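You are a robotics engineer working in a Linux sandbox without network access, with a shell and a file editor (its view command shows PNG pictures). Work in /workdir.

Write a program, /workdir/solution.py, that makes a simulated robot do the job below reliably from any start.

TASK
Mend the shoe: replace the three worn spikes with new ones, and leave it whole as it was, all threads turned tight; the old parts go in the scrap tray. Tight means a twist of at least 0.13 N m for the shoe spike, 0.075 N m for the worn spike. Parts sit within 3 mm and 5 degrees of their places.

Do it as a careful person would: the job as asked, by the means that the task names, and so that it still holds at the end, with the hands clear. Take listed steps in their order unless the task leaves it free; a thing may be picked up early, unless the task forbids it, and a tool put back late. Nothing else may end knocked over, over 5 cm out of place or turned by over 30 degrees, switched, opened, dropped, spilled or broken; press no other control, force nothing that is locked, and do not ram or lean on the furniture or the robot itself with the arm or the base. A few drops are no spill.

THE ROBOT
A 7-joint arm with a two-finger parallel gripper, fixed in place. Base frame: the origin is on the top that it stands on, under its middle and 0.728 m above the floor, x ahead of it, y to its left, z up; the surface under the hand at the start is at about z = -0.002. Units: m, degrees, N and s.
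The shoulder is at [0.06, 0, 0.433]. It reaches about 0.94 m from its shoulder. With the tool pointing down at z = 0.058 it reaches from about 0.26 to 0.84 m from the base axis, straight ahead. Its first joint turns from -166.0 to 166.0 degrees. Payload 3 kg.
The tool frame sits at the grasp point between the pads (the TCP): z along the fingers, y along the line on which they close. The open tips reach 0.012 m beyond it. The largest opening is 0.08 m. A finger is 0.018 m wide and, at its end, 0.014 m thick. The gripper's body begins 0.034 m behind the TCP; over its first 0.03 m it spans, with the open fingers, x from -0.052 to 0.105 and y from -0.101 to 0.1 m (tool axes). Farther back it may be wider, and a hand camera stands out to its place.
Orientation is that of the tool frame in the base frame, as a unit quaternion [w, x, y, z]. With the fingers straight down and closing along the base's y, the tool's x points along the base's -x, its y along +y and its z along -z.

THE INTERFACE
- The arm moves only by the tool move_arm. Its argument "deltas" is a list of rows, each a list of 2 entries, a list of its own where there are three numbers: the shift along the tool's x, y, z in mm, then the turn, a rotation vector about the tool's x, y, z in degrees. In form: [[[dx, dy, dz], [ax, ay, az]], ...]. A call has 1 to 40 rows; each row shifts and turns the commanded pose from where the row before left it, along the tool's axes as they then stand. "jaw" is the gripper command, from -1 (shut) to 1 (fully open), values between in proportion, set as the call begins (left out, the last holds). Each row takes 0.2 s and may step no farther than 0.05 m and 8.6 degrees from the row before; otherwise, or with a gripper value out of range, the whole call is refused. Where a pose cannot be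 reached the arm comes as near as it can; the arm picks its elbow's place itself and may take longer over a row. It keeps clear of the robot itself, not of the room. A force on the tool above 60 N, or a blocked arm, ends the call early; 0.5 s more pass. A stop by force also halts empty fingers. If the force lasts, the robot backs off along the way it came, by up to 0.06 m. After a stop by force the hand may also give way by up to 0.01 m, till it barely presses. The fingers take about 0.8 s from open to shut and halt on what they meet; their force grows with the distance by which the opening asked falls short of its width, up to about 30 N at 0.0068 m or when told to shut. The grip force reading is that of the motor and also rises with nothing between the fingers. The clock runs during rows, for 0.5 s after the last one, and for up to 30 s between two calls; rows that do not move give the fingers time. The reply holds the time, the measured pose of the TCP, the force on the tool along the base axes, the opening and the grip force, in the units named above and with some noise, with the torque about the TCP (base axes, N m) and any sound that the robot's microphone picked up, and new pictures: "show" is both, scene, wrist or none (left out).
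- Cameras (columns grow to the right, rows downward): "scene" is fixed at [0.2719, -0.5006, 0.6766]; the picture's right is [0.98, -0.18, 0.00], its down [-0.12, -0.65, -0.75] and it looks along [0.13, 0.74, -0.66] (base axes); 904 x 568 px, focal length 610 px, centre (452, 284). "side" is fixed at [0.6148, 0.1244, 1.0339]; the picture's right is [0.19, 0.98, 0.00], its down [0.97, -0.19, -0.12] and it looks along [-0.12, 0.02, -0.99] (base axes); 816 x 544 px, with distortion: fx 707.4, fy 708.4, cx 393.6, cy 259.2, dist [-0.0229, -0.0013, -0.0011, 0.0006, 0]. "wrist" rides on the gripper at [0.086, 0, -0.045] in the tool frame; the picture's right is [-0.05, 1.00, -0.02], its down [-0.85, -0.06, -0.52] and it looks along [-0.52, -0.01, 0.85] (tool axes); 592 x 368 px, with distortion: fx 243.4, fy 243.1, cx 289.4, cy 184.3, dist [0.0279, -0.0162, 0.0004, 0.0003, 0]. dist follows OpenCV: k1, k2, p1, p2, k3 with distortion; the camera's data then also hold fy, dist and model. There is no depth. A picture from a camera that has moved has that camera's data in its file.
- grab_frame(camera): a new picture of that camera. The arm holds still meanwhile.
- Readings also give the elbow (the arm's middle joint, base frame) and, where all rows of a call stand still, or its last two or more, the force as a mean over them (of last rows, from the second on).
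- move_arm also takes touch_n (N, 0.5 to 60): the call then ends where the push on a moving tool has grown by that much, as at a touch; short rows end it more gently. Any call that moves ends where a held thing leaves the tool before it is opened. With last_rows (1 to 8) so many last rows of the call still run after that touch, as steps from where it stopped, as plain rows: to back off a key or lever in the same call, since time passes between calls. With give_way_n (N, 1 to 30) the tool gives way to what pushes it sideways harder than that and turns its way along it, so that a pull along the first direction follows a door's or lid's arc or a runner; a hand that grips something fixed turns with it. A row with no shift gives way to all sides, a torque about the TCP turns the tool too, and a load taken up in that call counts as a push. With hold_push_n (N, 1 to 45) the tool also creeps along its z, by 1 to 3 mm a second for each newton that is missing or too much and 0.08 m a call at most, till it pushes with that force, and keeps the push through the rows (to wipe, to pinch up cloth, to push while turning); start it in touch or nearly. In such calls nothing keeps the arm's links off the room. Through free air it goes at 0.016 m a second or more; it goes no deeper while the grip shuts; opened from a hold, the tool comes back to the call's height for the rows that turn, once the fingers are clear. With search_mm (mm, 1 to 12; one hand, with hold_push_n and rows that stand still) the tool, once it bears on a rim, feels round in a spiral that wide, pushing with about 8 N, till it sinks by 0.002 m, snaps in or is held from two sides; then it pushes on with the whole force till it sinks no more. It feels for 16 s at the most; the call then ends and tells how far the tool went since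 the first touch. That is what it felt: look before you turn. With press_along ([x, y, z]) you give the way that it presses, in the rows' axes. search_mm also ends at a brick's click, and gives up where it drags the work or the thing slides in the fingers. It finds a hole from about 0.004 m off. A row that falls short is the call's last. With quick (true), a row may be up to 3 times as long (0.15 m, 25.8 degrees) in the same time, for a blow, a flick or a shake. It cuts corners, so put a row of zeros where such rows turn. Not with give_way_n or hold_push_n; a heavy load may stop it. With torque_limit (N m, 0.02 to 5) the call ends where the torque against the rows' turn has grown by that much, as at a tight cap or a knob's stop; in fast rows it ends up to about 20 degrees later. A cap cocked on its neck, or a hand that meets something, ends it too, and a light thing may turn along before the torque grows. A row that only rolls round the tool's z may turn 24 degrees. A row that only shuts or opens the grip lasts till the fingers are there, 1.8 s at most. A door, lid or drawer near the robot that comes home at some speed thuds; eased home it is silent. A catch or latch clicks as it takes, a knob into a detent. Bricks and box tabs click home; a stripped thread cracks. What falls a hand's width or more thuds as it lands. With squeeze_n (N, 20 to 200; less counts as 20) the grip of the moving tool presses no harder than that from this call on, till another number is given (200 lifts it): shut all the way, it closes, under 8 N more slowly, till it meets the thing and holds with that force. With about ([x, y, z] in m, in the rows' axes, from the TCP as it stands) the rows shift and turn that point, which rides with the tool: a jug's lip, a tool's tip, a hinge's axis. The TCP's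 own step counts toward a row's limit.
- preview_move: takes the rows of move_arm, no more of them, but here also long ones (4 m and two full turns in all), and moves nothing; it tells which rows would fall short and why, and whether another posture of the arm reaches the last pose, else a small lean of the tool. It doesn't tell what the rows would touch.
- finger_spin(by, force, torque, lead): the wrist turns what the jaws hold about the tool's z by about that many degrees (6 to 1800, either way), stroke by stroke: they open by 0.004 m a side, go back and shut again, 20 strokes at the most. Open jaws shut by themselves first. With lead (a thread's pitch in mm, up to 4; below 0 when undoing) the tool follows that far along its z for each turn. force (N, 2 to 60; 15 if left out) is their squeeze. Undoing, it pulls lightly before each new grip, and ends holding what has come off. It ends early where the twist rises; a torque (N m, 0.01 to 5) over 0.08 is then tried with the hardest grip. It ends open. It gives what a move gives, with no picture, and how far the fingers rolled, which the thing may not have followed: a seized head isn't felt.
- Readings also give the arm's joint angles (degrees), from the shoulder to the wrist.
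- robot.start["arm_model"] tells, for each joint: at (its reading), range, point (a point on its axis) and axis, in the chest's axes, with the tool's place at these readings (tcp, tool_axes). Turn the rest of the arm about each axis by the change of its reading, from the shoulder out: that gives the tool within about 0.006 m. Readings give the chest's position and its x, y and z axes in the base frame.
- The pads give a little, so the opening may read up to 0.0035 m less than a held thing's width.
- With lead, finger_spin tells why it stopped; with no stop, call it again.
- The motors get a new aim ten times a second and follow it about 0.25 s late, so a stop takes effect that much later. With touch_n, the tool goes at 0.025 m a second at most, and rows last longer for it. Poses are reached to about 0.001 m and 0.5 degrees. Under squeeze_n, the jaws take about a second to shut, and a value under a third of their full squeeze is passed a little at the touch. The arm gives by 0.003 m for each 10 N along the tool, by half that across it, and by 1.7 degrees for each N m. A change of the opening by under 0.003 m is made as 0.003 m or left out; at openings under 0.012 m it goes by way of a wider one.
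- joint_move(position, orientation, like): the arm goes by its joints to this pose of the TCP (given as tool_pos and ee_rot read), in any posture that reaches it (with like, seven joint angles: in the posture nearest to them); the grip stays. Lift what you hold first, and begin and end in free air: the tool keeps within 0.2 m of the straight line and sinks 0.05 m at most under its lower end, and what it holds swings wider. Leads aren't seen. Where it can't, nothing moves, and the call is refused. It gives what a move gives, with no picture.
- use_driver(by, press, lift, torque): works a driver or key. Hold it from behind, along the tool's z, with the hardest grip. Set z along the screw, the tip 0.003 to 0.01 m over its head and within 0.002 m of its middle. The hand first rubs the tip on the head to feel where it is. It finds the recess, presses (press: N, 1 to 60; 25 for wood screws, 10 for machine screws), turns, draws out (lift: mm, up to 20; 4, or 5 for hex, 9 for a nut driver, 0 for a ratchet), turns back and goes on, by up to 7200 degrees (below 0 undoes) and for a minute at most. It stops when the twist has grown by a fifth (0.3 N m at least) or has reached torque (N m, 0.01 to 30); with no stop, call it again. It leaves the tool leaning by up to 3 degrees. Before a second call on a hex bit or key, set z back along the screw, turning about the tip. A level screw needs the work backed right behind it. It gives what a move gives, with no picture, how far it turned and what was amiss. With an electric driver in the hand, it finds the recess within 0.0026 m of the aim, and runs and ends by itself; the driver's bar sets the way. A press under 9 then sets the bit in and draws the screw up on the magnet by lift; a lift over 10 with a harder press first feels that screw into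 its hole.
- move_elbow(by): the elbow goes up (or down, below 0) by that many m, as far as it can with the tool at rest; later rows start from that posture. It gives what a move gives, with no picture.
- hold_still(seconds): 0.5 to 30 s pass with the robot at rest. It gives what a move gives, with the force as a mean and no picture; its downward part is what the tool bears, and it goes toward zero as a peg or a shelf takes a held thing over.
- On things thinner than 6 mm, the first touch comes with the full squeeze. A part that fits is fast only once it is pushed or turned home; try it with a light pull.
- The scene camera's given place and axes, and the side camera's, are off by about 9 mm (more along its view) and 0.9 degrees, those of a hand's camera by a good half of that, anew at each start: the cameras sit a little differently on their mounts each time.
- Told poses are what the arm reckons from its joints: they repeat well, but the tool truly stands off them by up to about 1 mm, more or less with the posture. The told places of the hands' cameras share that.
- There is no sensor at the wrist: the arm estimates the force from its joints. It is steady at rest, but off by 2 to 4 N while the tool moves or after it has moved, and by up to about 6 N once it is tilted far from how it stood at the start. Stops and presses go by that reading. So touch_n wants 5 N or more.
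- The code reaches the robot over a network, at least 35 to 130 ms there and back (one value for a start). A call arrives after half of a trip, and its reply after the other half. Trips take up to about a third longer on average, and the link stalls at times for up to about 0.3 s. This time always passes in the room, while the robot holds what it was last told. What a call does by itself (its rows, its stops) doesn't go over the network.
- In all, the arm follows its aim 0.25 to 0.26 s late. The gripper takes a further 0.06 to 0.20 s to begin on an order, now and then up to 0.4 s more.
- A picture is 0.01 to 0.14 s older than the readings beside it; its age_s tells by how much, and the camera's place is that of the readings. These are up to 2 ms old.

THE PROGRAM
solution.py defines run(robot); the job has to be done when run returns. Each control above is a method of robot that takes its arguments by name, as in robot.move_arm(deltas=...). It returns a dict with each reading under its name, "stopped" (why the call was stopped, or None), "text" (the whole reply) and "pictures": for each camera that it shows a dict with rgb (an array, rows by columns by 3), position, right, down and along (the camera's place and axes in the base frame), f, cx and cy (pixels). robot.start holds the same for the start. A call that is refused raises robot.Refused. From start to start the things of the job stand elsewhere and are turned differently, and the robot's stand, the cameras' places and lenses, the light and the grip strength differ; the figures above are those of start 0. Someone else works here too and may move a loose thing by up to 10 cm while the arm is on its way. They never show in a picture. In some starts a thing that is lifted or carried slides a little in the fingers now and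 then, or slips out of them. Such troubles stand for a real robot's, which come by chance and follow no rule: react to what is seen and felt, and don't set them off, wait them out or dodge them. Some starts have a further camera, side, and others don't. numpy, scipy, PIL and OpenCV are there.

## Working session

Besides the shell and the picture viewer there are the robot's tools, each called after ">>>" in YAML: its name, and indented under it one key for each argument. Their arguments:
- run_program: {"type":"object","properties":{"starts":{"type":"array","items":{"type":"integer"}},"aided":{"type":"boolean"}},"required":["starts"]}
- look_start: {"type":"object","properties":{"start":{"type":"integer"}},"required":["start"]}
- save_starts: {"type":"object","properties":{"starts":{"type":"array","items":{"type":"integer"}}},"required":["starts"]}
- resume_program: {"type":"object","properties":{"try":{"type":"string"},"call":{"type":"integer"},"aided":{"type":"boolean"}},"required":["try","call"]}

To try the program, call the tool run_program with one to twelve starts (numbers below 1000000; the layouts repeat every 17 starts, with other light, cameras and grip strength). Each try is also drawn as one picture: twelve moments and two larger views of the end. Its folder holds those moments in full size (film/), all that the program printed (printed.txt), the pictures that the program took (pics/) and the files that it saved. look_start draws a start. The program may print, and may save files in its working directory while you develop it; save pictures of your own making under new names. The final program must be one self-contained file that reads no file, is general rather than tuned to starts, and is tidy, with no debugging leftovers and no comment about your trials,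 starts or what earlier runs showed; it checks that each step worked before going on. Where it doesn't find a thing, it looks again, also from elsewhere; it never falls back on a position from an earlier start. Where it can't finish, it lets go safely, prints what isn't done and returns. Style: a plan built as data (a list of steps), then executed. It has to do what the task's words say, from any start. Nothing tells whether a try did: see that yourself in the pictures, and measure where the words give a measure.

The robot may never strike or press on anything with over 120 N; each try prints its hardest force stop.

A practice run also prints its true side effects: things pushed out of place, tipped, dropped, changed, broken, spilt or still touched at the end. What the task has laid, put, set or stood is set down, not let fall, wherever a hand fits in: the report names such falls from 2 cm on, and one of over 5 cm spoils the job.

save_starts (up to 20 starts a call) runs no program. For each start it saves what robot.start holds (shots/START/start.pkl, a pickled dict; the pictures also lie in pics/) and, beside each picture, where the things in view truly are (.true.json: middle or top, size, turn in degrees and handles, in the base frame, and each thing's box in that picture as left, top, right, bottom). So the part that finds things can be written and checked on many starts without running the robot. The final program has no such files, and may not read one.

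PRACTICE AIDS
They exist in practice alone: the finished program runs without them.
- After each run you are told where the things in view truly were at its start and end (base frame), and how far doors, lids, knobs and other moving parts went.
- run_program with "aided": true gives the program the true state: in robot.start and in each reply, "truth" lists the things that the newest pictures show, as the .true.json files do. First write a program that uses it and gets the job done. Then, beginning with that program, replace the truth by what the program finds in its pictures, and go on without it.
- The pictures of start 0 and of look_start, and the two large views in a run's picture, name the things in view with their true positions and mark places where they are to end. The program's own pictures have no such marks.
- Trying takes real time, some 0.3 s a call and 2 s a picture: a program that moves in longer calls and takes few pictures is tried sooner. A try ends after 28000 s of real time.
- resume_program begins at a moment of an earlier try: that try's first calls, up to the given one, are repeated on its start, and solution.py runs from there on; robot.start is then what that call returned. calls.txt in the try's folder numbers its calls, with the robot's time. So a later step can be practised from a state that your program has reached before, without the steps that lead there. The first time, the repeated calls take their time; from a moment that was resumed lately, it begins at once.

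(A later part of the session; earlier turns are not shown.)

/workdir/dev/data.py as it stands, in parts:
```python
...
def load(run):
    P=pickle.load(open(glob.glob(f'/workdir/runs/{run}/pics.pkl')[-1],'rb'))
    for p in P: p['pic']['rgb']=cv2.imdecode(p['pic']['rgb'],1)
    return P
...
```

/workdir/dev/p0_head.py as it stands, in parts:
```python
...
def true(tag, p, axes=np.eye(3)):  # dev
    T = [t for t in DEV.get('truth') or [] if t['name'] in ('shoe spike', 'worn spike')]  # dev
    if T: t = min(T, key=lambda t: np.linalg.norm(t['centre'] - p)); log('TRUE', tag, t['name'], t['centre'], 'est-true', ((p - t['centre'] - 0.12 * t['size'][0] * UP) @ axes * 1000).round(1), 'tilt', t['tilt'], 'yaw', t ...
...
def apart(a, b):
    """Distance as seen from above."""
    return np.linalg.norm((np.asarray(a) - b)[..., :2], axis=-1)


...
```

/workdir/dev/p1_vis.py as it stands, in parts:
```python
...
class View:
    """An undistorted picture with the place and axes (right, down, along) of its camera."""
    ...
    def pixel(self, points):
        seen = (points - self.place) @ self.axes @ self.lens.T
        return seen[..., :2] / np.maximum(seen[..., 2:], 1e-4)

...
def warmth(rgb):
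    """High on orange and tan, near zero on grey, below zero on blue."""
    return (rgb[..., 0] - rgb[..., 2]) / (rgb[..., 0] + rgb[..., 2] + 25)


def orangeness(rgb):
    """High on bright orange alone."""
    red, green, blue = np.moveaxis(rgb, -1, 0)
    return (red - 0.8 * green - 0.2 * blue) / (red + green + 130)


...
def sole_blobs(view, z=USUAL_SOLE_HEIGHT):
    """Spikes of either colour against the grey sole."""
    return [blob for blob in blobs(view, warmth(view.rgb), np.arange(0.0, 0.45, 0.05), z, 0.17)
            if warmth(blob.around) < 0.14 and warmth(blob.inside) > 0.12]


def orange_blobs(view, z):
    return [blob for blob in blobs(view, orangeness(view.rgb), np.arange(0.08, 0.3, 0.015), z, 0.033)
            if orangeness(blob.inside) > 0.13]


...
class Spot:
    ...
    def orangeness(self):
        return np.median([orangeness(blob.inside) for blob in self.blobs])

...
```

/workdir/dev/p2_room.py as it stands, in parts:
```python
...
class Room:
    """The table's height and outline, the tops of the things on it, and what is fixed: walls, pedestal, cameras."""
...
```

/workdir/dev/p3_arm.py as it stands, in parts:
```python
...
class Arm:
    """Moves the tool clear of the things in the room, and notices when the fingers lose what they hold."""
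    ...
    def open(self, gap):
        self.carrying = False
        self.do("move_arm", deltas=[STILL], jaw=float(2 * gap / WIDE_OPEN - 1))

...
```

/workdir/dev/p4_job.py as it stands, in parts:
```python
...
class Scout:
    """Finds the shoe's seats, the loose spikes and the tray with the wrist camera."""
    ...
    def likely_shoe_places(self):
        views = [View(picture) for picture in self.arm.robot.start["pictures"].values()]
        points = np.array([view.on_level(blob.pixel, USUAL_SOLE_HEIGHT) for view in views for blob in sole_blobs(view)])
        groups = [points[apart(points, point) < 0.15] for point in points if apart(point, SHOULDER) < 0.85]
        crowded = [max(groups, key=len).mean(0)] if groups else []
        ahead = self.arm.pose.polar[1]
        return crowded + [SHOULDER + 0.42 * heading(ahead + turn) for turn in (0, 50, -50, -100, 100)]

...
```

```bash
cd /workdir/dev; sed -n 200,440p p3_arm.py
```

```text
            raise Slipped("the spike slipped out of the fingers")
        return self.reading["stopped"] or ""

    def open(self, gap):
        self.carrying = False
        self.do("move_arm", deltas=[STILL], jaw=float(2 * gap / WIDE_OPEN - 1))

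    def grip(self):
        self.do("move_arm", deltas=[STILL], jaw=-1)
        self.carrying = self.gap > 0.003
        if not self.carrying:
            raise Trouble("the fingers closed on nothing")

    def look(self):
        self.do("move_arm", deltas=[STILL])
        reply = self.robot.grab_frame(camera="wrist")
        view = View(reply["pictures"]["wrist"], self.mount, self.pose)
        p = dict(reply['pictures']['wrist']); p['rgb'] = cv2.imencode('.png', p['rgb'])[1]; DEV['truth'] = reply.get('truth')  # dev
        DEV['pics'].append(dict(pic=p, truth=reply.get('truth'), mount=self.mount, last={k: v for k, v in self.reading.items() if k not in ('pictures', 'truth')})); log('   . picture', len(DEV['pics']) - 1)  # dev
        inner = 0.0 if self.carrying else self.gap / 2 - 0.002
        finger = np.vstack([corners([(-0.012, 0.012), (inner, self.gap / 2 + 0.017), (0.018,)]),
                            corners([(-0.014, 0.014), (inner, self.gap / 2 + 0.03), (-0.04,)])])
        for side in (1, -1):
            view.hide(self.pose.carry(finger * [1, side, 1]))
        return view

    # Planning

    def hand_clearance(self, pose, obstacles, gap):
        local = pose.local(obstacles)
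        local = local[np.all(np.abs(local - [0.03, 0, -0.07]) < [0.11, 0.13, 0.11], axis=1)]
        lowest = pose.carry(HAND_CORNERS)[:, 2].min() - self.room.table
        return min(box_distance(local, HAND), 2 * box_distance(local, finger_boxes(gap)), 3 * lowest, AMPLE_ROOM)

    def clearance(self, pose, obstacles, gap):
        """The room that hand and arm have in a pose, up to what is ample; zero or less where it can't be taken."""
        room = self.hand_clearance(pose, obstacles, gap)
        angles = self.linkage.likely_posture(pose) if room > 0 else None
        return 0.0 if angles is None else min(room, self.linkage.clearance(pose, angles, obstacles))

    def ranked(self, choices, obstacles, gap, least=LEAST_ROOM):
        """Of (cost, pose) choices yield the possible poses, best first; a millimetre of missing room costs 1."""
        heap = [(cost + 0.02 * abs(pose.polar[3] - EASY_TWIST), number, False, pose)
                for number, (cost, pose) in enumerate(choices)]
        heapq.heapify(heap)
        while heap:
            cost, number, judged, pose = heapq.heappop(heap)
            if judged:
                log('  ranked', round(cost, 1), pose.place, pose.polar[3:].round(), 'room', round(self.clearance(pose, obstacles, gap), 4))  # dev
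                yield pose
                continue
            room = self.clearance(pose, obstacles, gap)
            if room > least:
                body = pose.carry(corners([(-0.05, 0.08), (-0.1, 0.1), (-0.2, -0.04)]))
                cost += 1000 * (AMPLE_ROOM - room) + 3000 * max(0, 0.01 - room)
                cost += 100 * max(0, self.room.overhang(body).max())
                cost += 25 * sum(pose.is_near(miss, 0.02, 15) for miss in self.missed)
                heapq.heappush(heap, (cost, number, True, pose))

    def trace(self, stops, angles, room):
        """Follow stops in thought; returns the joint angles at the end, or None where reach or room runs out."""
        for pose in (pose for start, end in zip(stops, stops[1:]) for pose in line(start, end)):
            if angles is None or self.hand_clearance(pose, self.room.solid, self.gap) < room:
                return None
            before, angles = angles, self.linkage.posture(pose, angles)
            if angles is None or np.abs(angles - before).max() > 35:
                return None
            if self.linkage.clearance(pose, angles, self.room.solid) < room:
                return None
        return angles

    def ascents(self, pose):
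        """Yield lists of stops from a pose up into free air, the plainest first."""
        height = max(pose.place[2], self.room.table + TRAVEL_HEIGHTS[0])
        if height < pose.place[2] + 0.01 and self.clearance(pose, self.room.solid, self.gap) >= AMPLE_ROOM:
            yield [pose]
        for aside in np.vstack([0 * UP, circle(0.05, count=8), circle(0.11, count=12)]):
            for share, tilts in product((1.0, 0.55, 0.1), dict.fromkeys([(round(pose.lean), round(pose.roll)), (0, 0)])):
                between = Pose(pose.place + aside + share * (height - pose.place[2]) * UP, pose.yaw, *tilts)
                reach, azimuth, _, twist = between.polar[:4]
                top = Pose.from_polar(np.clip(reach, 0.34, 0.68), azimuth, height, twist)
                if not any(stop.is_near(miss, 0.01, 5) for stop, miss in product((between, top), self.missed)):
                    yield [pose, between, top]

    def room_to_keep(self, pose):
        """What a way from or to a pose has to keep clear: most of what there is at the pose itself."""
        return 0.7 * self.clearance(pose, self.room.solid, self.gap) - 0.001

    def way_up(self):
        room = self.room_to_keep(self.pose)
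        clear = (stops for stops in self.ascents(self.pose) if self.trace(stops, self.angles, room) is not None)
        return next(chain(clear, self.ascents(self.pose)))

    def way_down(self, target):
        room = self.room_to_keep(target)
        for stops in self.ascents(target):
            if self.trace(stops[::-1], self.linkage.likely_posture(stops[-1]), room) is not None:
                return stops[::-1]
        return None

    def is_straight_ahead(self, target):
        """Whether the straight way to the target is clear and leaves the arm in about its usual posture."""
        angles, usual = self.trace([self.pose, target], self.angles, AMPLE_ROOM), self.linkage.likely_posture(target)
        return angles is not None and usual is not None and np.abs(angles - usual).max() < 25

    def can_swing(self, first, last):
        """Whether the joints can turn evenly from the first angles to the last, clear of all things."""
        for angles in np.linspace(first, last, 25):
            points, _, axes = self.linkage.links(angles)
            pose, solid = Pose.of(points[7], axes), self.room.solid
            if min(self.hand_clearance(pose, solid, self.gap), self.linkage.clearance(pose, angles, solid)) < AMPLE_ROOM:
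                return False
        return True

    def rows(self, poses):
        place, axes, rows = self.pose.place, self.pose.axes, []
        for pose in poses:
            turn = Rotation.from_matrix(axes.T @ pose.axes).as_rotvec(degrees=True)
            rows.append([(1000 * (pose.place - place) @ axes).tolist(), turn.tolist()])
            place, axes = pose.place, pose.axes
        return rows

    def in_reach(self, stops):
        legs = [line(start, end) for start, end in zip([self.pose, *stops], stops)]
        stride = 1 + sum(map(len, legs)) // 32
        rows = self.rows([pose for leg in legs for pose in leg[::-stride][::-1]])
        reply = self.robot.preview_move(deltas=rows)
        if 'would fall short' in reply: log('  preview', stops[-1].polar, len(rows), str(reply['would fall short'])[:200])  # dev
        return "would fall short" not in reply

    # Moving

    def follow(self, target, step=0.025, **options):
        """Go straight to the target; returns why the move stopped early, or an empty text."""
        poses = line(self.pose, target, step)
        for first in range(0, len(poses), 40):
            stopped = self.do("move_arm", deltas=self.rows(poses[first:first + 40]), **options)
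            if stopped:
                return stopped
        return ""

    def move(self, target, gently=True):
        """Go straight to the target, which has to be reached without meeting anything."""
        start = self.pose
        stopped = self.follow(target, **({"touch_n": GUARD_N} if gently else {}))
        if stopped or np.linalg.norm(self.pose.place - target.place) > 0.005:
            self.missed += [self.aim, target]
            self.follow(start, step=0.01)
            raise Stuck(f"the arm did not get to its place ({stopped or 'out of reach'})")

    def settle(self, target):
        """Take up the last fraction of a millimetre."""
        for _ in range(2):
            if np.linalg.norm(self.pose.place - target.place) > 0.0008:
                self.follow(target, step=0.005)

    def touch(self, target):
        """Creep toward the target; tells whether something was met on the way."""
        return bool(self.follow(target, step=0.001, touch_n=TOUCH_N))

    def held_back(self):
        """Pull lightly on what the fingers hold; tells whether it stays put."""
        start = self.pose
        for _ in range(3):
            if self.follow(start.raised(0.008), step=0.001, touch_n=GUARD_N):
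                break
            if self.pose.place[2] > start.place[2] + 0.006:
                return False
        self.follow(start.raised(0.001), step=0.002)
        return True

    def rise(self, by):
        self.follow(self.pose.raised(by), step=0.008)

    def travel(self, stops):
        for stop in stops:
            if not stop.is_near(self.pose, 0.003, 1):
                self.move(stop, gently=self.trace([self.pose, stop], self.angles, AMPLE_ROOM) is None)

    def turn_joints(self, angles):
        points, _, axes = self.linkage.links(angles)
        orientation = np.roll(Rotation.from_matrix(axes).as_quat(), 1)
        with suppress(self.robot.Refused):
            self.do("joint_move", position=points[7].tolist(), orientation=orientation.tolist(), like=angles.tolist())
            return True
        log('  swing refused', self.angles.round(), angles.round())  # dev
        return False

    def swing(self, last):
        """Turn the joints evenly to the given angles, in parts if the whole is refused; tells whether it worked."""
        for parts in (1, 4, 9):
            taken = [self.turn_joints(angles) for angles in np.linspace(self.angles, last, parts + 1)[1:]]
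            if taken[-1]:
                return True
        return False

    def cross(self, target):
        """Go up, then over to a pose in free air, arriving in the usual posture; tells whether there was a way."""
        self.travel(self.way_up())
        for climb, height in product((True, False), self.room.table + np.array(TRAVEL_HEIGHTS) - 0.01):
            start = self.pose.at_least(height) if climb else self.pose
            first = self.angles if start.is_near(self.pose, 0.003, 1) else self.linkage.posture(start, self.angles)
            last = self.linkage.likely_posture(target.at_least(height))
            if first is not None and last is not None and self.can_swing(first, last):
                self.travel([start])
                if self.swing(last):
                    self.travel([target])
                    return True
        log('  no crossing', target.polar)  # dev
        if self.trace([self.pose, target], self.angles, AMPLE_ROOM) is None:
            return False
        self.travel([target])
        return True

    def visit(self, poses, above=0.0):
        """Go to the first of the poses that can be reached, stopping so far above it; returns that pose or None."""
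        for pose in islice(poses, 15):
            self.aim, stops = pose, [pose.raised(above)]
            if not self.is_straight_ahead(stops[0]):
                stops = self.way_down(stops[0])
                if stops is None or not self.cross(stops[0]):
                    continue
            if self.in_reach(stops + [pose]):
                self.travel(stops)
                return pose
        return None

    def reach(self, choices, obstacles, gap, above):
        """Go so far above the best of the (cost, pose) choices; returns that pose."""
        pose = self.visit(self.ranked(choices, obstacles, gap), above)
        if pose is None:
            raise Trouble("the hand finds no way there")
        return pose
```

```bash
cd /workdir/dev; sed -n 1,250p p4_job.py
```

```text
from p3_arm import *  # part
# ---------------------------------------------------------------- looking round

WORN_SPIKES = 3
SOLE_HEIGHTS = 0.06, 0.26
HOVER = 0.03


class Scout:
    """Finds the shoe's seats, the loose spikes and the tray with the wrist camera."""

    def __init__(self, arm):
        self.arm, self.room = arm, arm.room
        self.radius = USUAL_RADIUS
        self.shoe = self.tray = None
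        self.seats, self.spares, self.overview = [], [], []
        self.vacant = None
        self.scrap = NO_POINTS

    def ring(self, middle, height, radius, count, slant=12):
        """Free poses that put the camera on a circle above a place, looking down and slanting inward."""
        azimuth = bearing(middle - SHOULDER)
        middle = at_height(SHOULDER + np.clip(apart(middle, SHOULDER), 0.3, 0.66) * heading(azimuth), height)
        poses = [Pose.putting(self.arm.camera, middle - radius * heading(yaw), yaw, self.arm.camera_tilt - slant)
                 for yaw in azimuth + np.linspace(-100, 185, count)]
        return [pose for pose in poses if self.arm.clearance(pose, self.room.solid, self.arm.gap) >= AMPLE_ROOM]

    def look_from(self, poses):
        views = []
        for pose in sorted(poses, key=lambda pose: pose.polar[3], reverse=bool(self.arm.pose.polar[3] > 45)):
            with suppress(Stuck):
                if self.arm.visit([pose]):
                    views.append(self.arm.look())
        return views

    def scan(self, place):
        """Views from all round a place, as close as the things there allow; they also renew the map."""
        for inward, height in product((0.0, 0.35, 0.7), self.shoe[2] + np.array([0.16, 0.24, 0.34])):
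            poses = self.ring(place + inward * (self.shoe - place), height, 0.2 * height, 6)
            if len(poses) >= 4:
                break
        views = self.look_from(poses)
        if len(views) >= 3:
            self.room.forget(place, 0.12, self.room.table + 0.05)
            self.room.learn(views, highest=self.shoe[2] + 0.012)
        return views

    def likely_shoe_places(self):
        views = [View(picture) for picture in self.arm.robot.start["pictures"].values()]
        points = np.array([view.on_level(blob.pixel, USUAL_SOLE_HEIGHT) for view in views for blob in sole_blobs(view)])
        groups = [points[apart(points, point) < 0.15] for point in points if apart(point, SHOULDER) < 0.85]
        crowded = [max(groups, key=len).mean(0)] if groups else []
        ahead = self.arm.pose.polar[1]
        return crowded + [SHOULDER + 0.42 * heading(ahead + turn) for turn in (0, 50, -50, -100, 100)]

    def find_shoe(self):
        """Views from high up that show the shoe."""
        self.arm.move(self.arm.pose.at_least(TRAVEL_HEIGHTS[-1]), gently=False)
        every_view = []
        for place in self.likely_shoe_places():
            views = self.look_from(self.ring(place, 0.64, 0.12, 6))
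            if views:
                every_view += views
                self.room.begin(every_view, place)
            marks = spots([blob for view in views for blob in sole_blobs(view)], SOLE_HEIGHTS, 0.02, 3)
            if len(marks) >= 4:
                self.shoe = np.median([mark.place for mark in marks], 0)
                return views
        raise Trouble("the shoe is not to be seen")

    def on_sole(self, views):
        """The spikes on the sole, the most orange first."""
        marks = spots([blob for view in views for blob in sole_blobs(view, self.shoe[2])], SOLE_HEIGHTS, 0.016, 5)
        marks = [mark for mark in marks if apart(mark.place, self.shoe) < 0.22]
        marks = sorted((mark for mark in marks if abs(mark.place[2] - marks[0].place[2]) < 0.02),
                       key=lambda mark: -mark.orangeness)
        log('on_sole', [(len(m.blobs), round(float(m.orangeness), 2), round(float(m.radius), 4)) for m in marks])  # dev
        if len(marks) <= WORN_SPIKES or marks[-WORN_SPIKES].orangeness > 0.7 * marks[-WORN_SPIKES - 1].orangeness:
            raise Trouble("the worn spikes can't be told from the sound ones")
        return marks

    @property
    def filled(self):
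        return np.array([seat for seat in self.seats if seat is not self.vacant])

    def loose(self, seen):
        """The places, other than the filled seats, on which blobs agree."""
        return [spot for spot in spots(seen, (self.room.table - 0.02, self.shoe[2] + 0.03), 0.006, 3)
                if apart(self.filled, spot.place).min() > 1.6 * self.radius]

    def sole(self, views):
        """Points, 4 mm apart, on the grey of the sole."""
        line = np.arange(-0.22, 0.22, 0.004)
        grid = self.shoe + corners([line, line, [-self.radius]])
        grid = grid[np.min([apart(grid, seat) for seat in self.seats], 0) < 0.05]
        warm = sum(shown & (warmth(colours) > 0.07) for colours, shown in (view.colours(grid) for view in views))
        return grid[warm <= 0.15 * len(views)]

    def chart(self, rings, marks, felt_height=None):
        """Set the camera right by the marks on the sole, then place everything that the rings of views show."""
        views = [view for ring in rings for view in ring]
        self.arm.mount = calibrate(marks, felt_height)
        for view in views:
            view.correct(self.arm.mount)
        self.seats = [mark.place for mark in marks]
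        self.shoe = np.mean(self.seats, 0)
        self.radius = 0.9 * np.median([mark.radius for mark in marks[:-WORN_SPIKES]])
        spares = spots([blob for view in views for blob in orange_blobs(view, 0.0)], (-0.04, 0.05), 0.006, 3)
        self.spares = [spot.centred() for spot in spares[:WORN_SPIKES]]
        table = np.median(self.spares, 0)[2] - STEM_END * self.radius if self.spares else 0.0
        self.tray = find_tray(views, table)
        self.room.begin(views, self.shoe, table, self.sole(views))
        self.room.learn(rings[0], lowest=self.shoe[2] + 0.04)
        self.room.learn(rings[1])
        for ring in rings[2:]:
            self.room.learn(ring, highest=self.shoe[2] + 0.012)
        log('chart', 'R', self.radius, 'table', self.room.table, 'spares', self.spares, [len(s.blobs) for s in spares], self.tray, len(self.room.tops), len(self.room.solid))  # dev

    def feel_height(self, place):
        """The height of a seated spike's middle, by a touch on its top with shut fingers."""
        top = place + HEAD_TOP * self.radius * UP
        self.arm.open(0.0)
        choices = [(0, Pose.putting(FINGERTIP * UP, top, yaw)) for yaw in yaws(top)]
        pose = self.arm.reach(choices, self.room.around(place, 0.06), 0.0, HOVER)
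        if not self.arm.touch(pose.raised(-0.02)):
            raise Trouble("nothing is felt where the shoe was seen")
        felt = self.arm.pose.place[2] - FINGERTIP - HEAD_TOP * self.radius
        true('felt', at_height(place, felt))  # dev
        self.arm.rise(HOVER)
        return felt

    def survey(self):
        high = self.find_shoe()
        self.overview = self.look_from(self.ring(self.shoe, 0.5, 0.15, 8))
        self.chart([high, self.overview], self.on_sole(high + self.overview))
        close = self.look_from(self.ring(self.shoe, self.shoe[2] + 0.19, 0.09, 5, slant=28))
        marks = self.on_sole(high + self.overview + close)
        T = [t for p in DEV['pics'] for t in p['truth'] or []]  # dev
        self.chart([high, self.overview, close], marks, self.feel_height(marks[0].place))
        DEV['truth'] = T; [true('seat', p) for p in self.seats + self.spares]  # dev

    def wide_views(self):
        """Yield rings of views that between them cover the table."""
        yield self.look_from([view.pose for view in self.overview])
        for turn in (-35, 35):
            middle = SHOULDER + 0.55 * heading(bearing(self.shoe - SHOULDER) + turn)
            yield self.look_from(self.ring(middle, 0.5, 0.15, 6))

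    def new_spikes(self, views):
        return self.loose([blob for view in views for blob in orange_blobs(view, self.room.table + 0.03)])

    def find_spare(self):
        """A loose new spike, as seen just now from close by."""
        search = self.wide_views()
        while True:
            while self.spares:
                last_seen = self.spares.pop(0)
                found = self.new_spikes(self.scan(last_seen))
                nearest = min(found, key=lambda spot: apart(spot.place, last_seen), default=None)
                log('find_spare', last_seen, [(s.place, len(s.blobs)) for s in found])  # dev
                if nearest and apart(nearest.place, last_seen) < 0.04:
                    return nearest
                if nearest and all(apart(nearest.place, other) > 0.02 for other in self.spares):
                    self.spares.insert(0, nearest.place)
            views = next(search, None)
            if views is None:
                raise Trouble("no loose new spike is to be seen")
            self.spares = sorted((spot.place for spot in self.new_spikes(views)[:WORN_SPIKES]), key=lambda p: -p[2])

    def find_dropped(self):
        """The place of a worn spike that lies where none lay at first."""
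        levels, seen = np.array([self.room.table, self.shoe[2] - 0.5 * self.radius]), []
        for view in next(self.wide_views()):
            earlier = min(self.overview, key=lambda other: apart(other.place, view.place))
            seen += [blob for z in levels for blob in new_blobs(view, earlier, z)]
        found = self.loose(seen)
        log('find_dropped', [(s.place, len(s.blobs), s.orangeness) for s in found])  # dev
        for spot in found:
            if spot.orangeness < 0.16 and apart(spot.place, self.tray.middle) > self.tray.half:
                self.scan(spot.place)
                true('dropped', spot.place)  # dev
                return at_height(spot.place, levels[np.abs(levels - spot.place[2]).argmin()] + 0.7 * self.radius)
        raise Trouble("the worn spike is not to be seen")

    def look_into_tray(self):
        """Place the tray and its contents anew; returns about how many spikes lie in it."""
        nearby = [self.scan(self.tray.middle)] if self.tray else []
        for views in chain(nearby, self.wide_views()):
            tray = find_tray(views, self.room.table)
            if tray:
                self.tray, self.scrap = tray, tray.contents(views)
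                log('tray', tray.middle, round(tray.half, 4), round(tray.turn), 'holds', round(self.scrapped, 2))  # dev
                return self.scrapped
        raise Trouble("the scrap tray is not to be seen")

    @property
    def scrapped(self):
        return len(self.scrap) * TRAY_GRID ** 2 / (np.pi * self.radius ** 2)

    def free_places(self):
        """A few places on the table, at an easy reach, far from its edges and from all things, tall ones above all."""
        azimuths = bearing(self.shoe - SHOULDER) + np.arange(-70, 71, 7)
        places = np.array([at_height(SHOULDER + reach * heading(azimuth), self.room.table)
                           for reach, azimuth in product((0.48, 0.54, 0.6, 0.66), azimuths)])
        margins = np.minimum(0.5 * (self.room.solid[:, 2] - self.room.table), 0.18)
        space = np.minimum([np.min(apart(self.room.solid, place) - margins) for place in places],
                           -0.8 * self.room.overhang(places))
        return places[np.argsort(0.05 * apart(places, self.arm.pose.place) - np.minimum(space, 0.13))[:3]]


# ---------------------------------------------------------------- the work

# Where a spike's middle lies in the tool frame when it is turned in its seat, and when it is carried.
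SEAT_GRIP, CARRY_GRIP = 0.009 * UP, 0.0075 * UP
PITCH = 0.003
THREAD_LENGTH = 0.0033
TORQUE = 0.22
FULL_STROKE = 120
PAD_GIVE = 0.0013
LEANS = range(-25, 46, 5)
LIKENESS = 0.8


class Cobbler:
    """The steps of the repair; each one checks its result and raises Trouble if it is amiss."""

    def __init__(self, scout):
        self.scout, self.arm, self.room = scout, scout.arm, scout.room
        self.held = CARRY_GRIP
        self.scrap_before = 0.0

    @property
    def opening(self):
        return 2 * self.scout.radius + 0.009

    def see(self, place):
        """A view from the wrist, and in it the new spike that is expected at a place."""
        view = self.arm.look()
        fit = match(view, place, self.scout.radius, resting=not self.arm.carrying)
        log('see', round(fit.likeness, 3), 'off', ((fit.place - place) @ self.arm.pose.axes * 1000).round(1), 'in line', ((view.nearest_in_line(fit.place, place) - place) @ self.arm.pose.axes * 1000).round(1), 'axis', fit.axis @ self.arm.pose.axes)  # dev
        true('match', fit.place, self.arm.pose.axes)  # dev
        if not fit.likeness > LIKENESS:
            raise Trouble("the new spike is not where it was expected")
        return view, fit

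    # At a seat

    def go_over(self, seat, clockwise):
        """Hover over a seat; returns the yaw at which strokes begin and how far there is room to turn."""
        obstacles, turns = self.room.around(seat, 0.06), yaws(seat)
```

```bash
cd /workdir/dev; sed -n 250,545p p4_job.py; cat build.py
```

```text
        obstacles, turns = self.room.around(seat, 0.06), yaws(seat)
        room = np.array([self.arm.clearance(Pose.putting(SEAT_GRIP, seat, yaw), obstacles, self.opening)
                         for yaw in turns])
        sweeps = [(first, first + count) for count in (12, 9, 6, 3) for first in range(len(turns) - count)]
        first, last = max(sweeps, key=lambda s: 1000 * room[s[0]:s[1] + 1].min() + (s[1] - s[0])
                          - 0.05 * abs(s[0] + s[1] - len(turns)))
        pose = Pose.putting(SEAT_GRIP, seat, turns[last if clockwise else first])
        log('go_over', first, last, (room * 1000).round())  # dev
        if room[first:last + 1].min() < LEAST_ROOM or not self.arm.visit([pose], HOVER):
            raise Trouble("there is no room to turn the spike")
        return pose.yaw, float(turns[last] - turns[first])

    def stroke(self, seat, climb, yaw, **spin):
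        """Turn the spike that stands so far above its seat by one stroke; returns why that ended early."""
        pose = Pose.putting(SEAT_GRIP, seat + climb * UP, yaw)
        self.arm.move(pose)
        stopped = self.arm.do("finger_spin", lead=1000 * PITCH * float(np.sign(spin["by"])), **spin)
        true('stroke', seat)  # dev
        return stopped

    def unscrew(self, seat):
        self.arm.open(self.opening)
        yaw, sweep = self.go_over(seat, clockwise=False)
        for force, turned in product((30, 60), np.arange(0, 840, sweep)):
            stopped = self.stroke(seat, min(PITCH * turned / 360, THREAD_LENGTH), yaw, by=-sweep, force=force)
            if "come off" in stopped or "hold nothing" in stopped:
                self.arm.carrying = "come off" in stopped
                break
            if sweep < FULL_STROKE:
                self.arm.grip()
                if not self.arm.held_back():
                    break
                self.arm.open(self.opening)
        else:
            raise Trouble("the worn spike does not come off")
        if self.arm.carrying:
            self.scout.radius = (self.arm.gap + PAD_GIVE) / 2
        self.scout.vacant, self.scrap_before = seat, self.scout.scrapped
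        self.arm.rise(HOVER)

    def tighten(self, seat, climb=0.0):
        self.arm.open(self.opening)
        yaw, sweep = self.go_over(seat, clockwise=True)
        for turned in np.arange(0, 1200, sweep):
            left = max(0.0, climb - PITCH * turned / 360)
            stopped = self.stroke(seat, left, yaw, by=sweep, force=30, torque=TORQUE)
            if "hold nothing" in stopped:
                raise Trouble("the fingers find no spike in the seat")
            if "torque asked" in stopped and abs(self.arm.reading["fingers rolled"]) < 15:
                break
        else:
            raise Trouble("the spike does not come tight")
        self.arm.rise(HOVER)
        view, fit = self.see(seat)
        if np.linalg.norm(view.nearest_in_line(fit.place, seat) - seat) > 0.003:
            raise Trouble("the spike does not sit down in its seat")

    def screw_home(self, seat):
        self.tighten(seat, THREAD_LENGTH - PITCH / 3)

    def insert(self, seat):
        """Bring a new spike to the seat and start it in the thread."""
        try:
            if not self.is_threaded(seat):
                self.fetch()
                self.start_thread(seat)
        except Slipped:
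            self.scout.spares.clear()
            raise
        self.arm.open(self.opening)
        self.scout.vacant = None

    def is_threaded(self, seat):
        at_seat = np.linalg.norm(self.arm.pose.carry(CARRY_GRIP) - seat) < 0.012
        return self.arm.carrying and at_seat and self.arm.held_back()

    def free_backdrop(self, pose):
        """The angle, up to what is ample, by which the camera sees the held spike apart from the seated ones."""
        rays = np.vstack([pose.carry(self.held), self.scout.filled]) - pose.carry(self.arm.camera)
        rays /= np.linalg.norm(rays, axis=1, keepdims=True)
        return min(22, *angle_between(rays[1:], rays[0]))

    def start_thread(self, seat):
        yaw, sweep = self.go_over(seat, clockwise=True)
        outlooks = [Pose.putting(SEAT_GRIP, seat + above * UP, yaw - turn)
                    for above, turn in product((HOVER, 2 * HOVER, 3 * HOVER), np.arange(0, sweep + 1, 10))]
        self.arm.travel([max(outlooks, key=self.free_backdrop)])
        held, lean, straight = self.in_hand()
        if not straight:
            raise Trouble("the new spike has shifted in the fingers")
        pose = Pose.putting(held, seat, yaw, lean)
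        self.arm.travel([pose.raised(HOVER)])
        for search in (0, 4, 7):
            self.arm.move(pose.raised(0.01))
            self.arm.settle(pose.raised(0.01))
            self.arm.touch(pose.raised(-0.003))
            true('touch', seat); log('touch height', self.arm.pose.place - pose.place)  # dev
            if search:
                self.arm.do("move_arm", deltas=[STILL] * 10, hold_push_n=8, search_mm=search)
            turn = min(sweep, 60)
            sunk = self.arm.pose.carry(held) - PITCH * turn / 360 * UP
            self.arm.follow(Pose.putting(held, sunk, yaw - turn, lean))
            true('turned', seat)  # dev
            if self.is_threaded(seat):
                return
        raise Trouble("the new spike does not take the thread")

    # On the table

    def over_table(self, local, place, *angles):
        """The pose that brings a point of the tool to a place, but keeps the fingertips off the table."""
        pose = Pose.putting(local, place, *angles)
        tips = pose.carry(np.array([[-0.009, 0, FINGERTIP], [0.009, 0, FINGERTIP]]))[:, 2].min()
        return pose.raised(max(0.0, self.room.table + 0.0025 - tips))

    def grasps(self, place, axis, gap):
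        """(cost, pose) choices for taking a spike; jaws that are opened wider take it in from one side."""
        aside = (gap - self.opening) / 2
        choices = []
        for yaw, lean, x, y in product(yaws(place, 5), LEANS, (0.0, -0.004, 0.004), {aside, -aside}):
            pose = self.over_table(CARRY_GRIP + [x, y, 0], place, yaw, lean)
            askew = angle_between(-pose.axes[:, 2], axis)
            choices.append((0.5 * askew + 15 * (askew > 7) + 200 * abs(axis @ pose.axes[:, 1]) + 3000 * abs(x), pose))
        return choices

    def hover_over(self, place, axis):
        """Go above the grasp that best lines up with a spike's axis and has room; returns that grasp."""
        obstacles = self.room.around(place, 2.2 * self.scout.radius)
        for least, gap in product((FAIR_ROOM, LEAST_ROOM), (self.opening, WIDE_OPEN)):
            self.arm.open(gap)
            grasp = self.arm.visit(self.arm.ranked(self.grasps(place, axis, gap), obstacles, gap, least), HOVER)
            if grasp:
                return grasp
        raise Trouble("the spike lies where the hand can't get at it")

    def close_on(self, grasp, place):
        self.arm.move(grasp.raised(HOVER / 2))
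        self.arm.move(grasp)
        self.arm.settle(grasp)
        self.arm.grip()
        self.held = self.arm.pose.local(place) * [1, 0, 1]
        self.arm.move(grasp.raised(HOVER))

    def take_new(self):
        spot, axis = self.scout.find_spare(), UP
        true('spare', spot.place); true('centred', spot.centred())  # dev
        self.scout.spares.append(spot.place)
        for _ in range(3):
            grasp = self.hover_over(spot.place, axis)
            view, fit = self.see(spot.place)
            if angle_between(fit.axis, axis) < 14:
                break
            axis = -UP if fit.axis[2] < -0.9 else fit.axis
        expected = spot.centred() if axis is UP else spot.place
        place = view.nearest_in_line(fit.place, expected)
        if np.linalg.norm(place - expected) > 0.005:
            raise Trouble("the new spike has moved")
        self.close_on(self.over_table(grasp.local(spot.place), place, grasp.yaw, grasp.lean), place)
        self.scout.spares.pop()

    def in_hand(self):
        """The held new spike's place in the tool frame, the lean that stands it up, and whether it is held well."""
        pose = self.arm.pose
        view, fit = self.see(pose.carry(self.held))
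        held, axis = pose.local(view.nearest_in_line(fit.place, pose.carry(self.held))), fit.axis @ pose.axes
        true('held', pose.carry(held), pose.axes)  # dev
        lean = bearing([-axis[2], axis[0]])
        return held, lean, abs(lean) < 10 and abs(axis[1]) < 0.16 and np.linalg.norm(held - CARRY_GRIP) < 0.003

    def fetch(self):
        """Get a new spike straight into the fingers; one that sits askew is stood on the table and taken anew."""
        for _ in range(8):
            if not self.arm.carrying:
                self.take_new()
            held, lean, straight = self.in_hand()
            if straight:
                return
            self.scout.spares.insert(0, self.put_aside(held, lean))
        raise Trouble("the new spike can't be gripped straight")

    def put_aside(self, held=CARRY_GRIP, upright=0.0):
        """Set the held spike down on a free part of the table, leaning as nearly as may be by the given angle."""
        places = self.scout.free_places() + STEM_END * self.scout.radius * UP
        choices = [(abs((lean - upright + 180) % 360 - 180) + 3 * number, self.over_table(held, place, yaw, lean))
                   for number, place in enumerate(places) for yaw, lean in product(yaws(place, 15), LEANS)]
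        pose = self.arm.reach(choices, self.room.solid, self.opening, HOVER)
        self.set_down(pose)
        return pose.carry(held)

    def set_down(self, pose):
        self.arm.move(pose.raised(0.012))
        if not self.arm.touch(pose.raised(-0.01)):
            raise Trouble("nothing is felt under the spike")
        self.arm.rise(0.001)
        self.arm.open(self.opening)
        true('set down', self.arm.pose.carry(CARRY_GRIP))  # dev
        self.arm.rise(HOVER)

    def lay_in_tray(self):
        """Set the held spike down in the tray, beside those that are there."""
        tray, scrap, radius = self.scout.tray, self.scout.scrap, self.scout.radius
        middle = tray.middle + (TRAY_FLOOR + STEM_END * radius) * UP
        places = [place for place in middle + np.vstack([0 * UP, circle(2 * radius + 0.006, count=12)])
                  if np.all(apart(scrap, place) > radius + 0.001)]
        choices = [(0.5 * abs(lean), Pose.putting(SEAT_GRIP, place, yaw, lean))
                   for place in places for yaw, lean in product(yaws(place, 15), (0, -12, 12, -24, 24))]
        obstacles = np.vstack([self.room.around(middle, 1.5 * tray.half), tray.border(0.003, TRAY_RIM), scrap])
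        pose = self.arm.reach(choices, obstacles, self.opening, HOVER)
        if not tray.stands_in(self.arm.look()):
            self.scout.look_into_tray()
            raise Trouble("the scrap tray has moved")
        self.set_down(pose)

    def scrap(self):
        """Get the worn spike into the tray, even if it was lost on the way."""
        for _ in range(3):
            if self.arm.carrying:
                self.lay_in_tray()
            if self.scout.look_into_tray() > self.scrap_before + 0.4:
                return
            place = self.scout.find_dropped()
            self.close_on(self.hover_over(place, UP), place)
        raise Trouble("the worn spike does not stay in the tray")

    def let_go(self):
        """Leave the fingers empty and the hand in free air."""
        with suppress(Trouble, self.arm.robot.Refused):
            if self.arm.carrying:
                self.put_aside()
        with suppress(Trouble, self.arm.robot.Refused):
            self.arm.travel(self.arm.way_up())
            self.arm.travel([self.arm.pose.at_least(TRAVEL_HEIGHTS[2])])


# ---------------------------------------------------------------- the plan

Step = namedtuple("Step", "label action needs", defaults=[None])
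ATTEMPTS = 8


def make_plan(scout, cobbler):
    """The steps of the job in their order; a step is left out if the one that it needs has failed."""
    find_tray_step = Step("find the scrap tray", scout.look_into_tray)
    plan = [find_tray_step]
    for number, seat in enumerate(scout.seats[-WORN_SPIKES:], 1):
        remove = Step(f"unscrew worn spike {number}", partial(cobbler.unscrew, seat), find_tray_step)
        scrap = Step(f"lay worn spike {number} in the scrap tray", cobbler.scrap, remove)
        insert = Step(f"start new spike {number} in its thread", partial(cobbler.insert, seat), remove)
        tighten = Step(f"turn new spike {number} tight", partial(cobbler.screw_home, seat), insert)
        plan += [remove, scrap, insert, tighten]
    for number, seat in enumerate(scout.seats[:-WORN_SPIKES], 1):
        plan.append(Step(f"make sure that sound spike {number} is tight", partial(cobbler.tighten, seat)))
    return plan


def attempt(robot, step):
    """Try a step until it works; tells whether it did."""
    for _ in range(ATTEMPTS):
        try:
            log('STEP', step.label)  # dev
            step.action()
            return True
        except (Trouble, robot.Refused) as trouble:
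            log('TROUBLE', step.label, trouble); DEV['troubles'] = DEV.get('troubles', 0) + 1  # dev
            if DEV['file']: continue  # dev
            print(f"{step.label}: {trouble}")
    return False


def run(robot):
    cameras = [picture["position"] for name, picture in robot.start["pictures"].items() if name != "wrist"]
    scout = Scout(Arm(robot, Room(cameras)))
    cobbler = Cobbler(scout)
    DEV['scout'] = scout  # dev
    if not attempt(robot, Step("look the work over", scout.survey)):
        cobbler.let_go()
        print("Not done: no spike was replaced.")
        return
    undone = []
    for step in make_plan(scout, cobbler):
        if step.needs in undone or not attempt(robot, step):
            undone.append(step)
            cobbler.let_go()
    cobbler.let_go()
    print("Not done: " + "; ".join(step.label for step in undone) if undone else "The shoe is mended.")
job = run  # dev
def run(robot):  # dev
    DEV.update(file=open('log.txt', 'w'), pics=[], clock=0, troubles=0); t0 = time.time()  # dev
    try: job(robot)  # dev
    except Exception: log(traceback.format_exc()); print(traceback.format_exc()[-60:])  # dev
    s = DEV['scout']; pickle.dump(DEV['pics'], open('pics.pkl', 'wb')); pickle.dump(dict(tops=s.room.tops, ground=s.room.ground, table=s.room.table, seats=s.seats, radius=s.radius, mount=s.arm.mount), open('room.pkl', 'wb'))  # dev
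    print('clock', round(DEV['clock']), 'cpu', round(time.process_time()), 'real', round(time.time() - t0), 'pics', len(DEV['pics']))  # dev
import sys,glob
final='final' in sys.argv
out=[]
for f in sorted(glob.glob('/workdir/dev/p[0-9]_*.py')):
    L=[l for l in open(f).read().rstrip('\n').split('\n') if not l.endswith('# part') and not(final and l.endswith('# dev'))]
    out.append('\n'.join(L))
s='\n\n\n'.join(out)+'\n'
for a in sys.argv[1:]:
    if a.endswith('.py'): s+=open(a).read()
open('/workdir/solution.py','w').write(s)
compile(s,'solution.py','exec'); print(len(s.split('\n')),'lines')
```

```bash
cd /workdir; ls shots/2000 shots/2000/pics; python - <<'E'
import json
print(json.dumps(json.load(open('/workdir/shots/2000/pics/000_wrist.true.json')))[:1500])
E
cat dev/t39.py | head -40
```

```text
shots/2000:
pics
start.pkl

shots/2000/pics:
000_scene.json
000_scene.png
000_scene.true.json
000_side.json
000_side.png
000_side.true.json
000_wrist.json
000_wrist.png
000_wrist.true.json
{"time_s": 0.0, "things": [{"name": "shoe spike", "centre": [0.467, 0.404, 0.152], "size": [0.026, 0.026, 0.016], "yaw": 2.0, "tilt": 0, "foot_top_z": [0.144, 0.16], "box": [335, 185, 350, 199]}, {"name": "shoe spike", "centre": [0.417, 0.37, 0.152], "size": [0.026, 0.026, 0.016], "yaw": 2.0, "tilt": 0, "foot_top_z": [0.144, 0.16], "box": [319, 161, 336, 178]}, {"name": "shoe spike", "centre": [0.729, 0.318, -0.001], "size": [0.026, 0.026, 0.016], "yaw": 7.0, "tilt": 0, "foot_top_z": [-0.009, 0.007], "box": [281, 217, 290, 225]}, {"name": "shoe spike", "centre": [0.361, 0.37, 0.152], "size": [0.026, 0.026, 0.016], "yaw": 2.0, "tilt": 0, "foot_top_z": [0.144, 0.16], "box": [324, 130, 343, 149]}, {"name": "shoe spike", "centre": [0.672, 0.42, -0.001], "size": [0.026, 0.026, 0.016], "yaw":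 -58.0, "tilt": 0, "foot_top_z": [-0.009, 0.007], "box": [316, 204, 325, 213]}, {"name": "shoe spike", "centre": [0.684, 0.514, -0.001], "size": [0.026, 0.026, 0.016], "yaw": -59.0, "tilt": 0, "foot_top_z": [-0.009, 0.007], "box": [348, 207, 357, 215]}, {"name": "shoe spike", "centre": [0.219, 0.421, 0.152], "size": [0.026, 0.026, 0.016], "yaw": 2.0, "tilt": 0, "foot_top_z": [0.144, 0.16], "box": [392, -4, 424, 31]}, {"name": "worn spike", "centre": [0.358, 0.429, 0.152], "size": [0.026, 0.026, 0.016], "yaw": 2.0, "tilt": 0, "foot_top_z": [0.144, 0.16], "box": [363, 127, 384, 147]}, {"name": "worn spike", "centre": [0.414, 0.433, 0.152], "size": [0.026, 0.026, 0.016], "yaw": 2.0, "tilt": 0, "fo
from t32 import *
from p4_job import *
for run,ang,tgt in (('024_start48',None,Pose.from_polar(0.6,39,0.206,10)),('018_start6',[33.0, 22.3, 45.6, 136.8, 148.1, -30.9, -156.0],Pose.from_polar(0.594,63,0.203,110))):
    s,V,R=scout_of(run); arm=s.arm; L=arm.linkage
    a=np.array(ang if ang else V[-1].last['joint angles']); arm.reading=dict(arm.reading,finger_gap=0.021)
    P,_,A=L.links(a); here=Pose.of(P[7],A); print(run,a,here.polar)
    for h in TRAVEL_HEIGHTS:
        b=L.likely_posture(tgt.at_least(h)); out=[]
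        for q in np.linspace(a,b,13):
            P,_,A=L.links(q); p=Pose.of(P[7],A); out.append(int(1000*min(arm.hand_clearance(p,s.room.solid,0.021),L.clearance(p,q,s.room.solid))))
        print(h,L.posture(here.at_least(h-0.01),a) is not None,out)
```

```bash
cd /workdir/dev; cat > t40.py <<'E'
import pickle, json, glob, os
from p4_job import *
rows=[]
for d in sorted(glob.glob('/workdir/shots/20??')):
    n=int(d[-4:])
    if not os.path.exists(d+'/pics/000_wrist.true.json'): continue
    st=pickle.load(open(d+'/start.pkl','rb'))
    T={}
    for f in glob.glob(d+'/pics/*.true.json'):
        for t in json.load(open(f))['things']: T[(t['name'],tuple(t['centre']))]=t
    T=list(T.values())
    seated=[t for t in T if 'spike' in t['name'] and t['centre'][2]>0.08]
    loose=[t for t in T if t['name']=='shoe spike' and t['centre'][2]<0.08]
    if not seated: print(n,'no seated'); continue
    shoe=np.mean([t['centre'] for t in seated],0)
    class Rb: start=st
    cams=[p['position'] for k,p in st['pictures'].items() if k!='wrist']
    s=Scout(Arm(Rb,Room(cams)))
    g=s.likely_shoe_places()
    v=View(st['pictures']['wrist'])
    B=sole_blobs(v,shoe[2]); O=orange_blobs(v,0.0)
    def near(t,B):
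        px=v.pixel(np.array(t['centre'])); 
        if not(15<px[0]<577 and 15<px[1]<250): return 'out'
        c=[b for b in B if np.linalg.norm(b.pixel-px)<max(9,b.radius*1.2)]
        return c[0] if c else None
    def fmt(L,B,fn):
        r=[near(t,B) for t in L]; r=[x for x in r if not isinstance(x,str)]
        return ' '.join('--' if x is None else '%02d'%(100*fn(x)) for x in r)
    new=[t for t in seated if t['name']=='shoe spike']; worn=[t for t in seated if t['name']=='worn spike']
    print(n,n%17,'guess %3d'%(1000*apart(g[0],shoe)),'| new o',fmt(new,B,lambda b:orangeness(b.inside)),'| worn o',fmt(worn,B,lambda b:orangeness(b.inside)),'w',fmt(worn,B,lambda b:warmth(b.inside)),'ar',fmt(worn,B,lambda b:warmth(b.around)),'| loose',fmt(loose,O,lambda b:orangeness(b.inside)),'ar',fmt(loose,O,lambda b:orangeness(b.around)))
E
PYTHONPATH=. python t40.py
```

```text
Traceback (most recent call last):
  File "/workdir/dev/t40.py", line 2, in <module>
    from p4_job import *
  File "/workdir/dev/p4_job.py", line 1, in <module>
    from p3_arm import *  # part
    ^^^^^^^^^^^^^^^^^^^^
  File "/workdir/dev/p3_arm.py", line 1, in <module>
    from p2_room import *  # part
    ^^^^^^^^^^^^^^^^^^^^^
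  File "/workdir/dev/p2_room.py", line 1, in <module>
    from p1_vis import *  # part
    ^^^^^^^^^^^^^^^^^^^^
  File "/workdir/dev/p1_vis.py", line 1, in <module>
    from p0_head import *  # part
    ^^^^^^^^^^^^^^^^^^^^^
  File "/workdir/dev/p0_head.py", line 12, in <module>
    import cv2
ModuleNotFoundError: No module named 'cv2'
```

```bash
cd /workdir/dev; sed -i "s/for t in json.load(open(f))\['things'\]: T\[/for t in [t for t in json.load(open(f))['things'] if 'centre' in t]: T[/" t40.py; python t40.py
```

```text
2000 11 guess  12 | new o 21 22 22 24 | worn o 11 -- 12 w 27 -- 30 ar 01 -- 01 | loose 21 21 21 ar 15 15 15
2001 12 guess  13 | new o 24 24 23 | worn o 09 09 w 26 28 ar -2 -3 | loose 21 22 20 ar 06 06 06
2002 13 guess   7 | new o  | worn o  w  ar  | loose  ar 
2003 14 guess  12 | new o 18 | worn o -- 06 w -- 25 ar -- -8 | loose  ar 
2004 15 guess   8 | new o 24 26 28 28 | worn o 11 11 10 w 32 32 30 ar -3 -1 -2 | loose 23 25 23 ar 09 09 10
2005 16 guess  11 | new o 24 23 23 21 | worn o 09 09 09 w 25 27 26 ar -6 -7 -6 | loose 23 23 ar 09 08
2006 0 guess  11 | new o 24 23 24 | worn o -- 10 -- w -- 28 -- ar -- -8 -- | loose  ar 
2007 1 guess  13 | new o 15 17 16 | worn o  w  ar  | loose 17 16 ar 05 07
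2008 2 guess  16 | new o 20 19 18 18 | worn o 06 -- -- w 21 -- -- ar -8 -- -- | loose 22 20 ar 09 11
2009 3 guess  12 | new o 21 21 22 | worn o 09 09 10 w 25 26 30 ar -8 -8 -8 | loose 24 21 -- ar 09 11 --
2010 4 guess  13 | new o  | worn o  w  ar  | loose 20 ar 10
2011 5 guess  31 | new o  | worn o  w  ar  | loose 21 ar 10
2012 6 guess  14 | new o 19 | worn o 09 09 09 w 27 26 26 ar -3 -1 -3 | loose  ar 
2013 7 guess  13 | new o 25 24 24 23 | worn o 09 09 09 w 26 27 26 ar -8 -9 -10 | loose 23 22 ar 08 08
2014 8 guess  19 | new o 23 23 25 24 | worn o -- -- -- w -- -- -- ar -- -- -- | loose -- 25 23 ar -- 07 07
2015 9 guess  26 | new o  | worn o  w  ar  | loose 23 24 ar 12 11
2017 11 guess   4 | new o -- 24 28 | worn o 12 11 13 w 31 30 37 ar -3 -1 -1 | loose  ar 
2018 12 guess  32 | new o 22 23 23 | worn o 09 09 w 31 32 ar 00 01 | loose 19 21 18 ar 09 08 09
2019 13 guess  15 | new o 19 -- | worn o 08 w 23 ar -4 | loose 14 ar 06
2020 14 guess  24 | new o  | worn o  w  ar  | loose 20 23 21 ar 08 10 10
2021 15 guess  34 | new o 21 | worn o -- w -- ar -- | loose 20 19 ar 10 09
2022 16 guess  10 | new o 25 25 24 21 | worn o 09 09 09 w 25 26 26 ar -13 -13 -11 | loose 26 25 ar 11 11
2023 0 guess  31 | new o 18 19 18 | worn o 06 w 25 ar -8 | loose 20 ar 06
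2024 1 guess   9 | new o 21 22 24 23 | worn o 07 -- -- w 20 -- -- ar -7 -- -- | loose 21 21 ar 08 09
2026 3 guess   7 | new o 26 | worn o 11 w 26 ar -5 | loose 23 -- ar 10 --
2027 4 guess   8 | new o  | worn o  w  ar  | loose 19 19 ar 08 07
2028 5 guess  14 | new o  | worn o  w  ar  | loose 21 20 ar 09 09
2029 6 guess   5 | new o 26 26 25 20 | worn o 12 12 12 w 32 31 30 ar -3 -1 00 | loose 26 ar 10
2030 7 guess  13 | new o  | worn o  w  ar  | loose 23 ar 11
2031 8 guess  13 | new o  | worn o  w  ar  | loose 24 22 ar 15 14
2032 9 guess  19 | new o 23 22 -- 23 | worn o -- 08 w -- 29 ar -- -7 | loose 21 23 -- ar 08 08 --
2034 11 guess  23 | new o 22 22 23 | worn o 08 08 w 24 25 ar -9 -9 | loose 20 20 20 ar 07 07 07
2035 12 guess  11 | new o 25 26 26 | worn o 12 13 w 35 38 ar 03 04 | loose 22 24 22 ar 14 13 14
2036 13 guess   5 | new o 19 | worn o 07 w 20 ar -11 | loose 19 18 ar 05 05
2037 14 guess  53 | new o 24 | worn o 12 w 34 ar 03 | loose 24 26 24 ar 11 13 13
2038 15 guess   4 | new o 21 24 | worn o 09 09 09 w 25 25 25 ar -6 -6 -4 | loose 19 21 19 ar 08 08 08
2039 16 guess  15 | new o 24 23 22 20 | worn o 07 07 06 w 20 21 20 ar -16 -18 -18 | loose 25 ar 07
2040 0 guess  11 | new o  | worn o  w  ar  | loose 24 ar 09
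2041 1 guess   7 | new o 25 26 28 27 | worn o -- 11 12 w -- 31 32 ar -- -5 07 | loose 27 24 ar 17 18
2042 2 guess  19 | new o  | worn o  w  ar  | loose 19 19 ar 11 12
2043 3 guess  20 | new o 21 22 23 25 | worn o 09 09 09 w 24 26 26 ar -7 -7 -9 | loose 23 21 23 ar 09 11 11
2044 4 guess  25 | new o 23 -- 25 24 | worn o 11 11 -- w 30 34 -- ar -6 -6 -- | loose 25 26 24 ar 02 13 14
2045 5 guess  12 | new o  | worn o  w  ar  | loose 28 28 ar 07 06
2046 6 guess   3 | new o 21 | worn o -- w -- ar -- | loose  ar 
2047 7 guess  17 | new o 17 19 | worn o 07 06 w 22 22 ar -8 -8 | loose 19 ar 09
2048 8 guess  15 | new o 29 28 28 28 | worn o -- -- 14 w -- -- 31 ar -- -- -5 | loose 28 28 ar 15 15
2049 9 guess  24 | new o 21 21 21 21 | worn o -- w -- ar -- | loose 20 23 -- ar 14 12 --
2050 10 guess  13 | new o  | worn o  w  ar  | loose 21 23 ar 06 07
2051 11 guess  16 | new o  | worn o  w  ar  | loose 20 18 19 ar 09 09 09
2052 12 guess  28 | new o 25 25 25 | worn o 08 -- w 26 -- ar -6 -- | loose 23 24 23 ar 13 13 14
2053 13 guess   1 | new o 19 21 22 | worn o 08 w 25 ar -2 | loose 21 21 ar 12 12
2054 14 guess   8 | new o 24 24 22 | worn o 08 09 w 24 23 ar -12 -13 | loose 23 23 ar 07 06
2055 15 guess  12 | new o 21 22 | worn o 09 09 08 w 25 25 24 ar -5 -7 -4 | loose 19 22 20 ar 10 09 09
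2056 16 guess  14 | new o 24 23 21 21 | worn o 08 08 -- w 26 27 -- ar -13 -7 -- | loose 24 23 ar 07 07
2057 0 guess   3 | new o 21 20 21 20 | worn o 07 07 09 w 19 21 22 ar -8 -7 03 | loose 21 22 22 ar 12 10 10
2058 1 guess  13 | new o 20 20 23 20 | worn o 09 09 10 w 24 25 26 ar -2 -4 00 | loose 22 20 ar 08 08
2059 2 guess  23 | new o  | worn o  w  ar  | loose -- ar --
```

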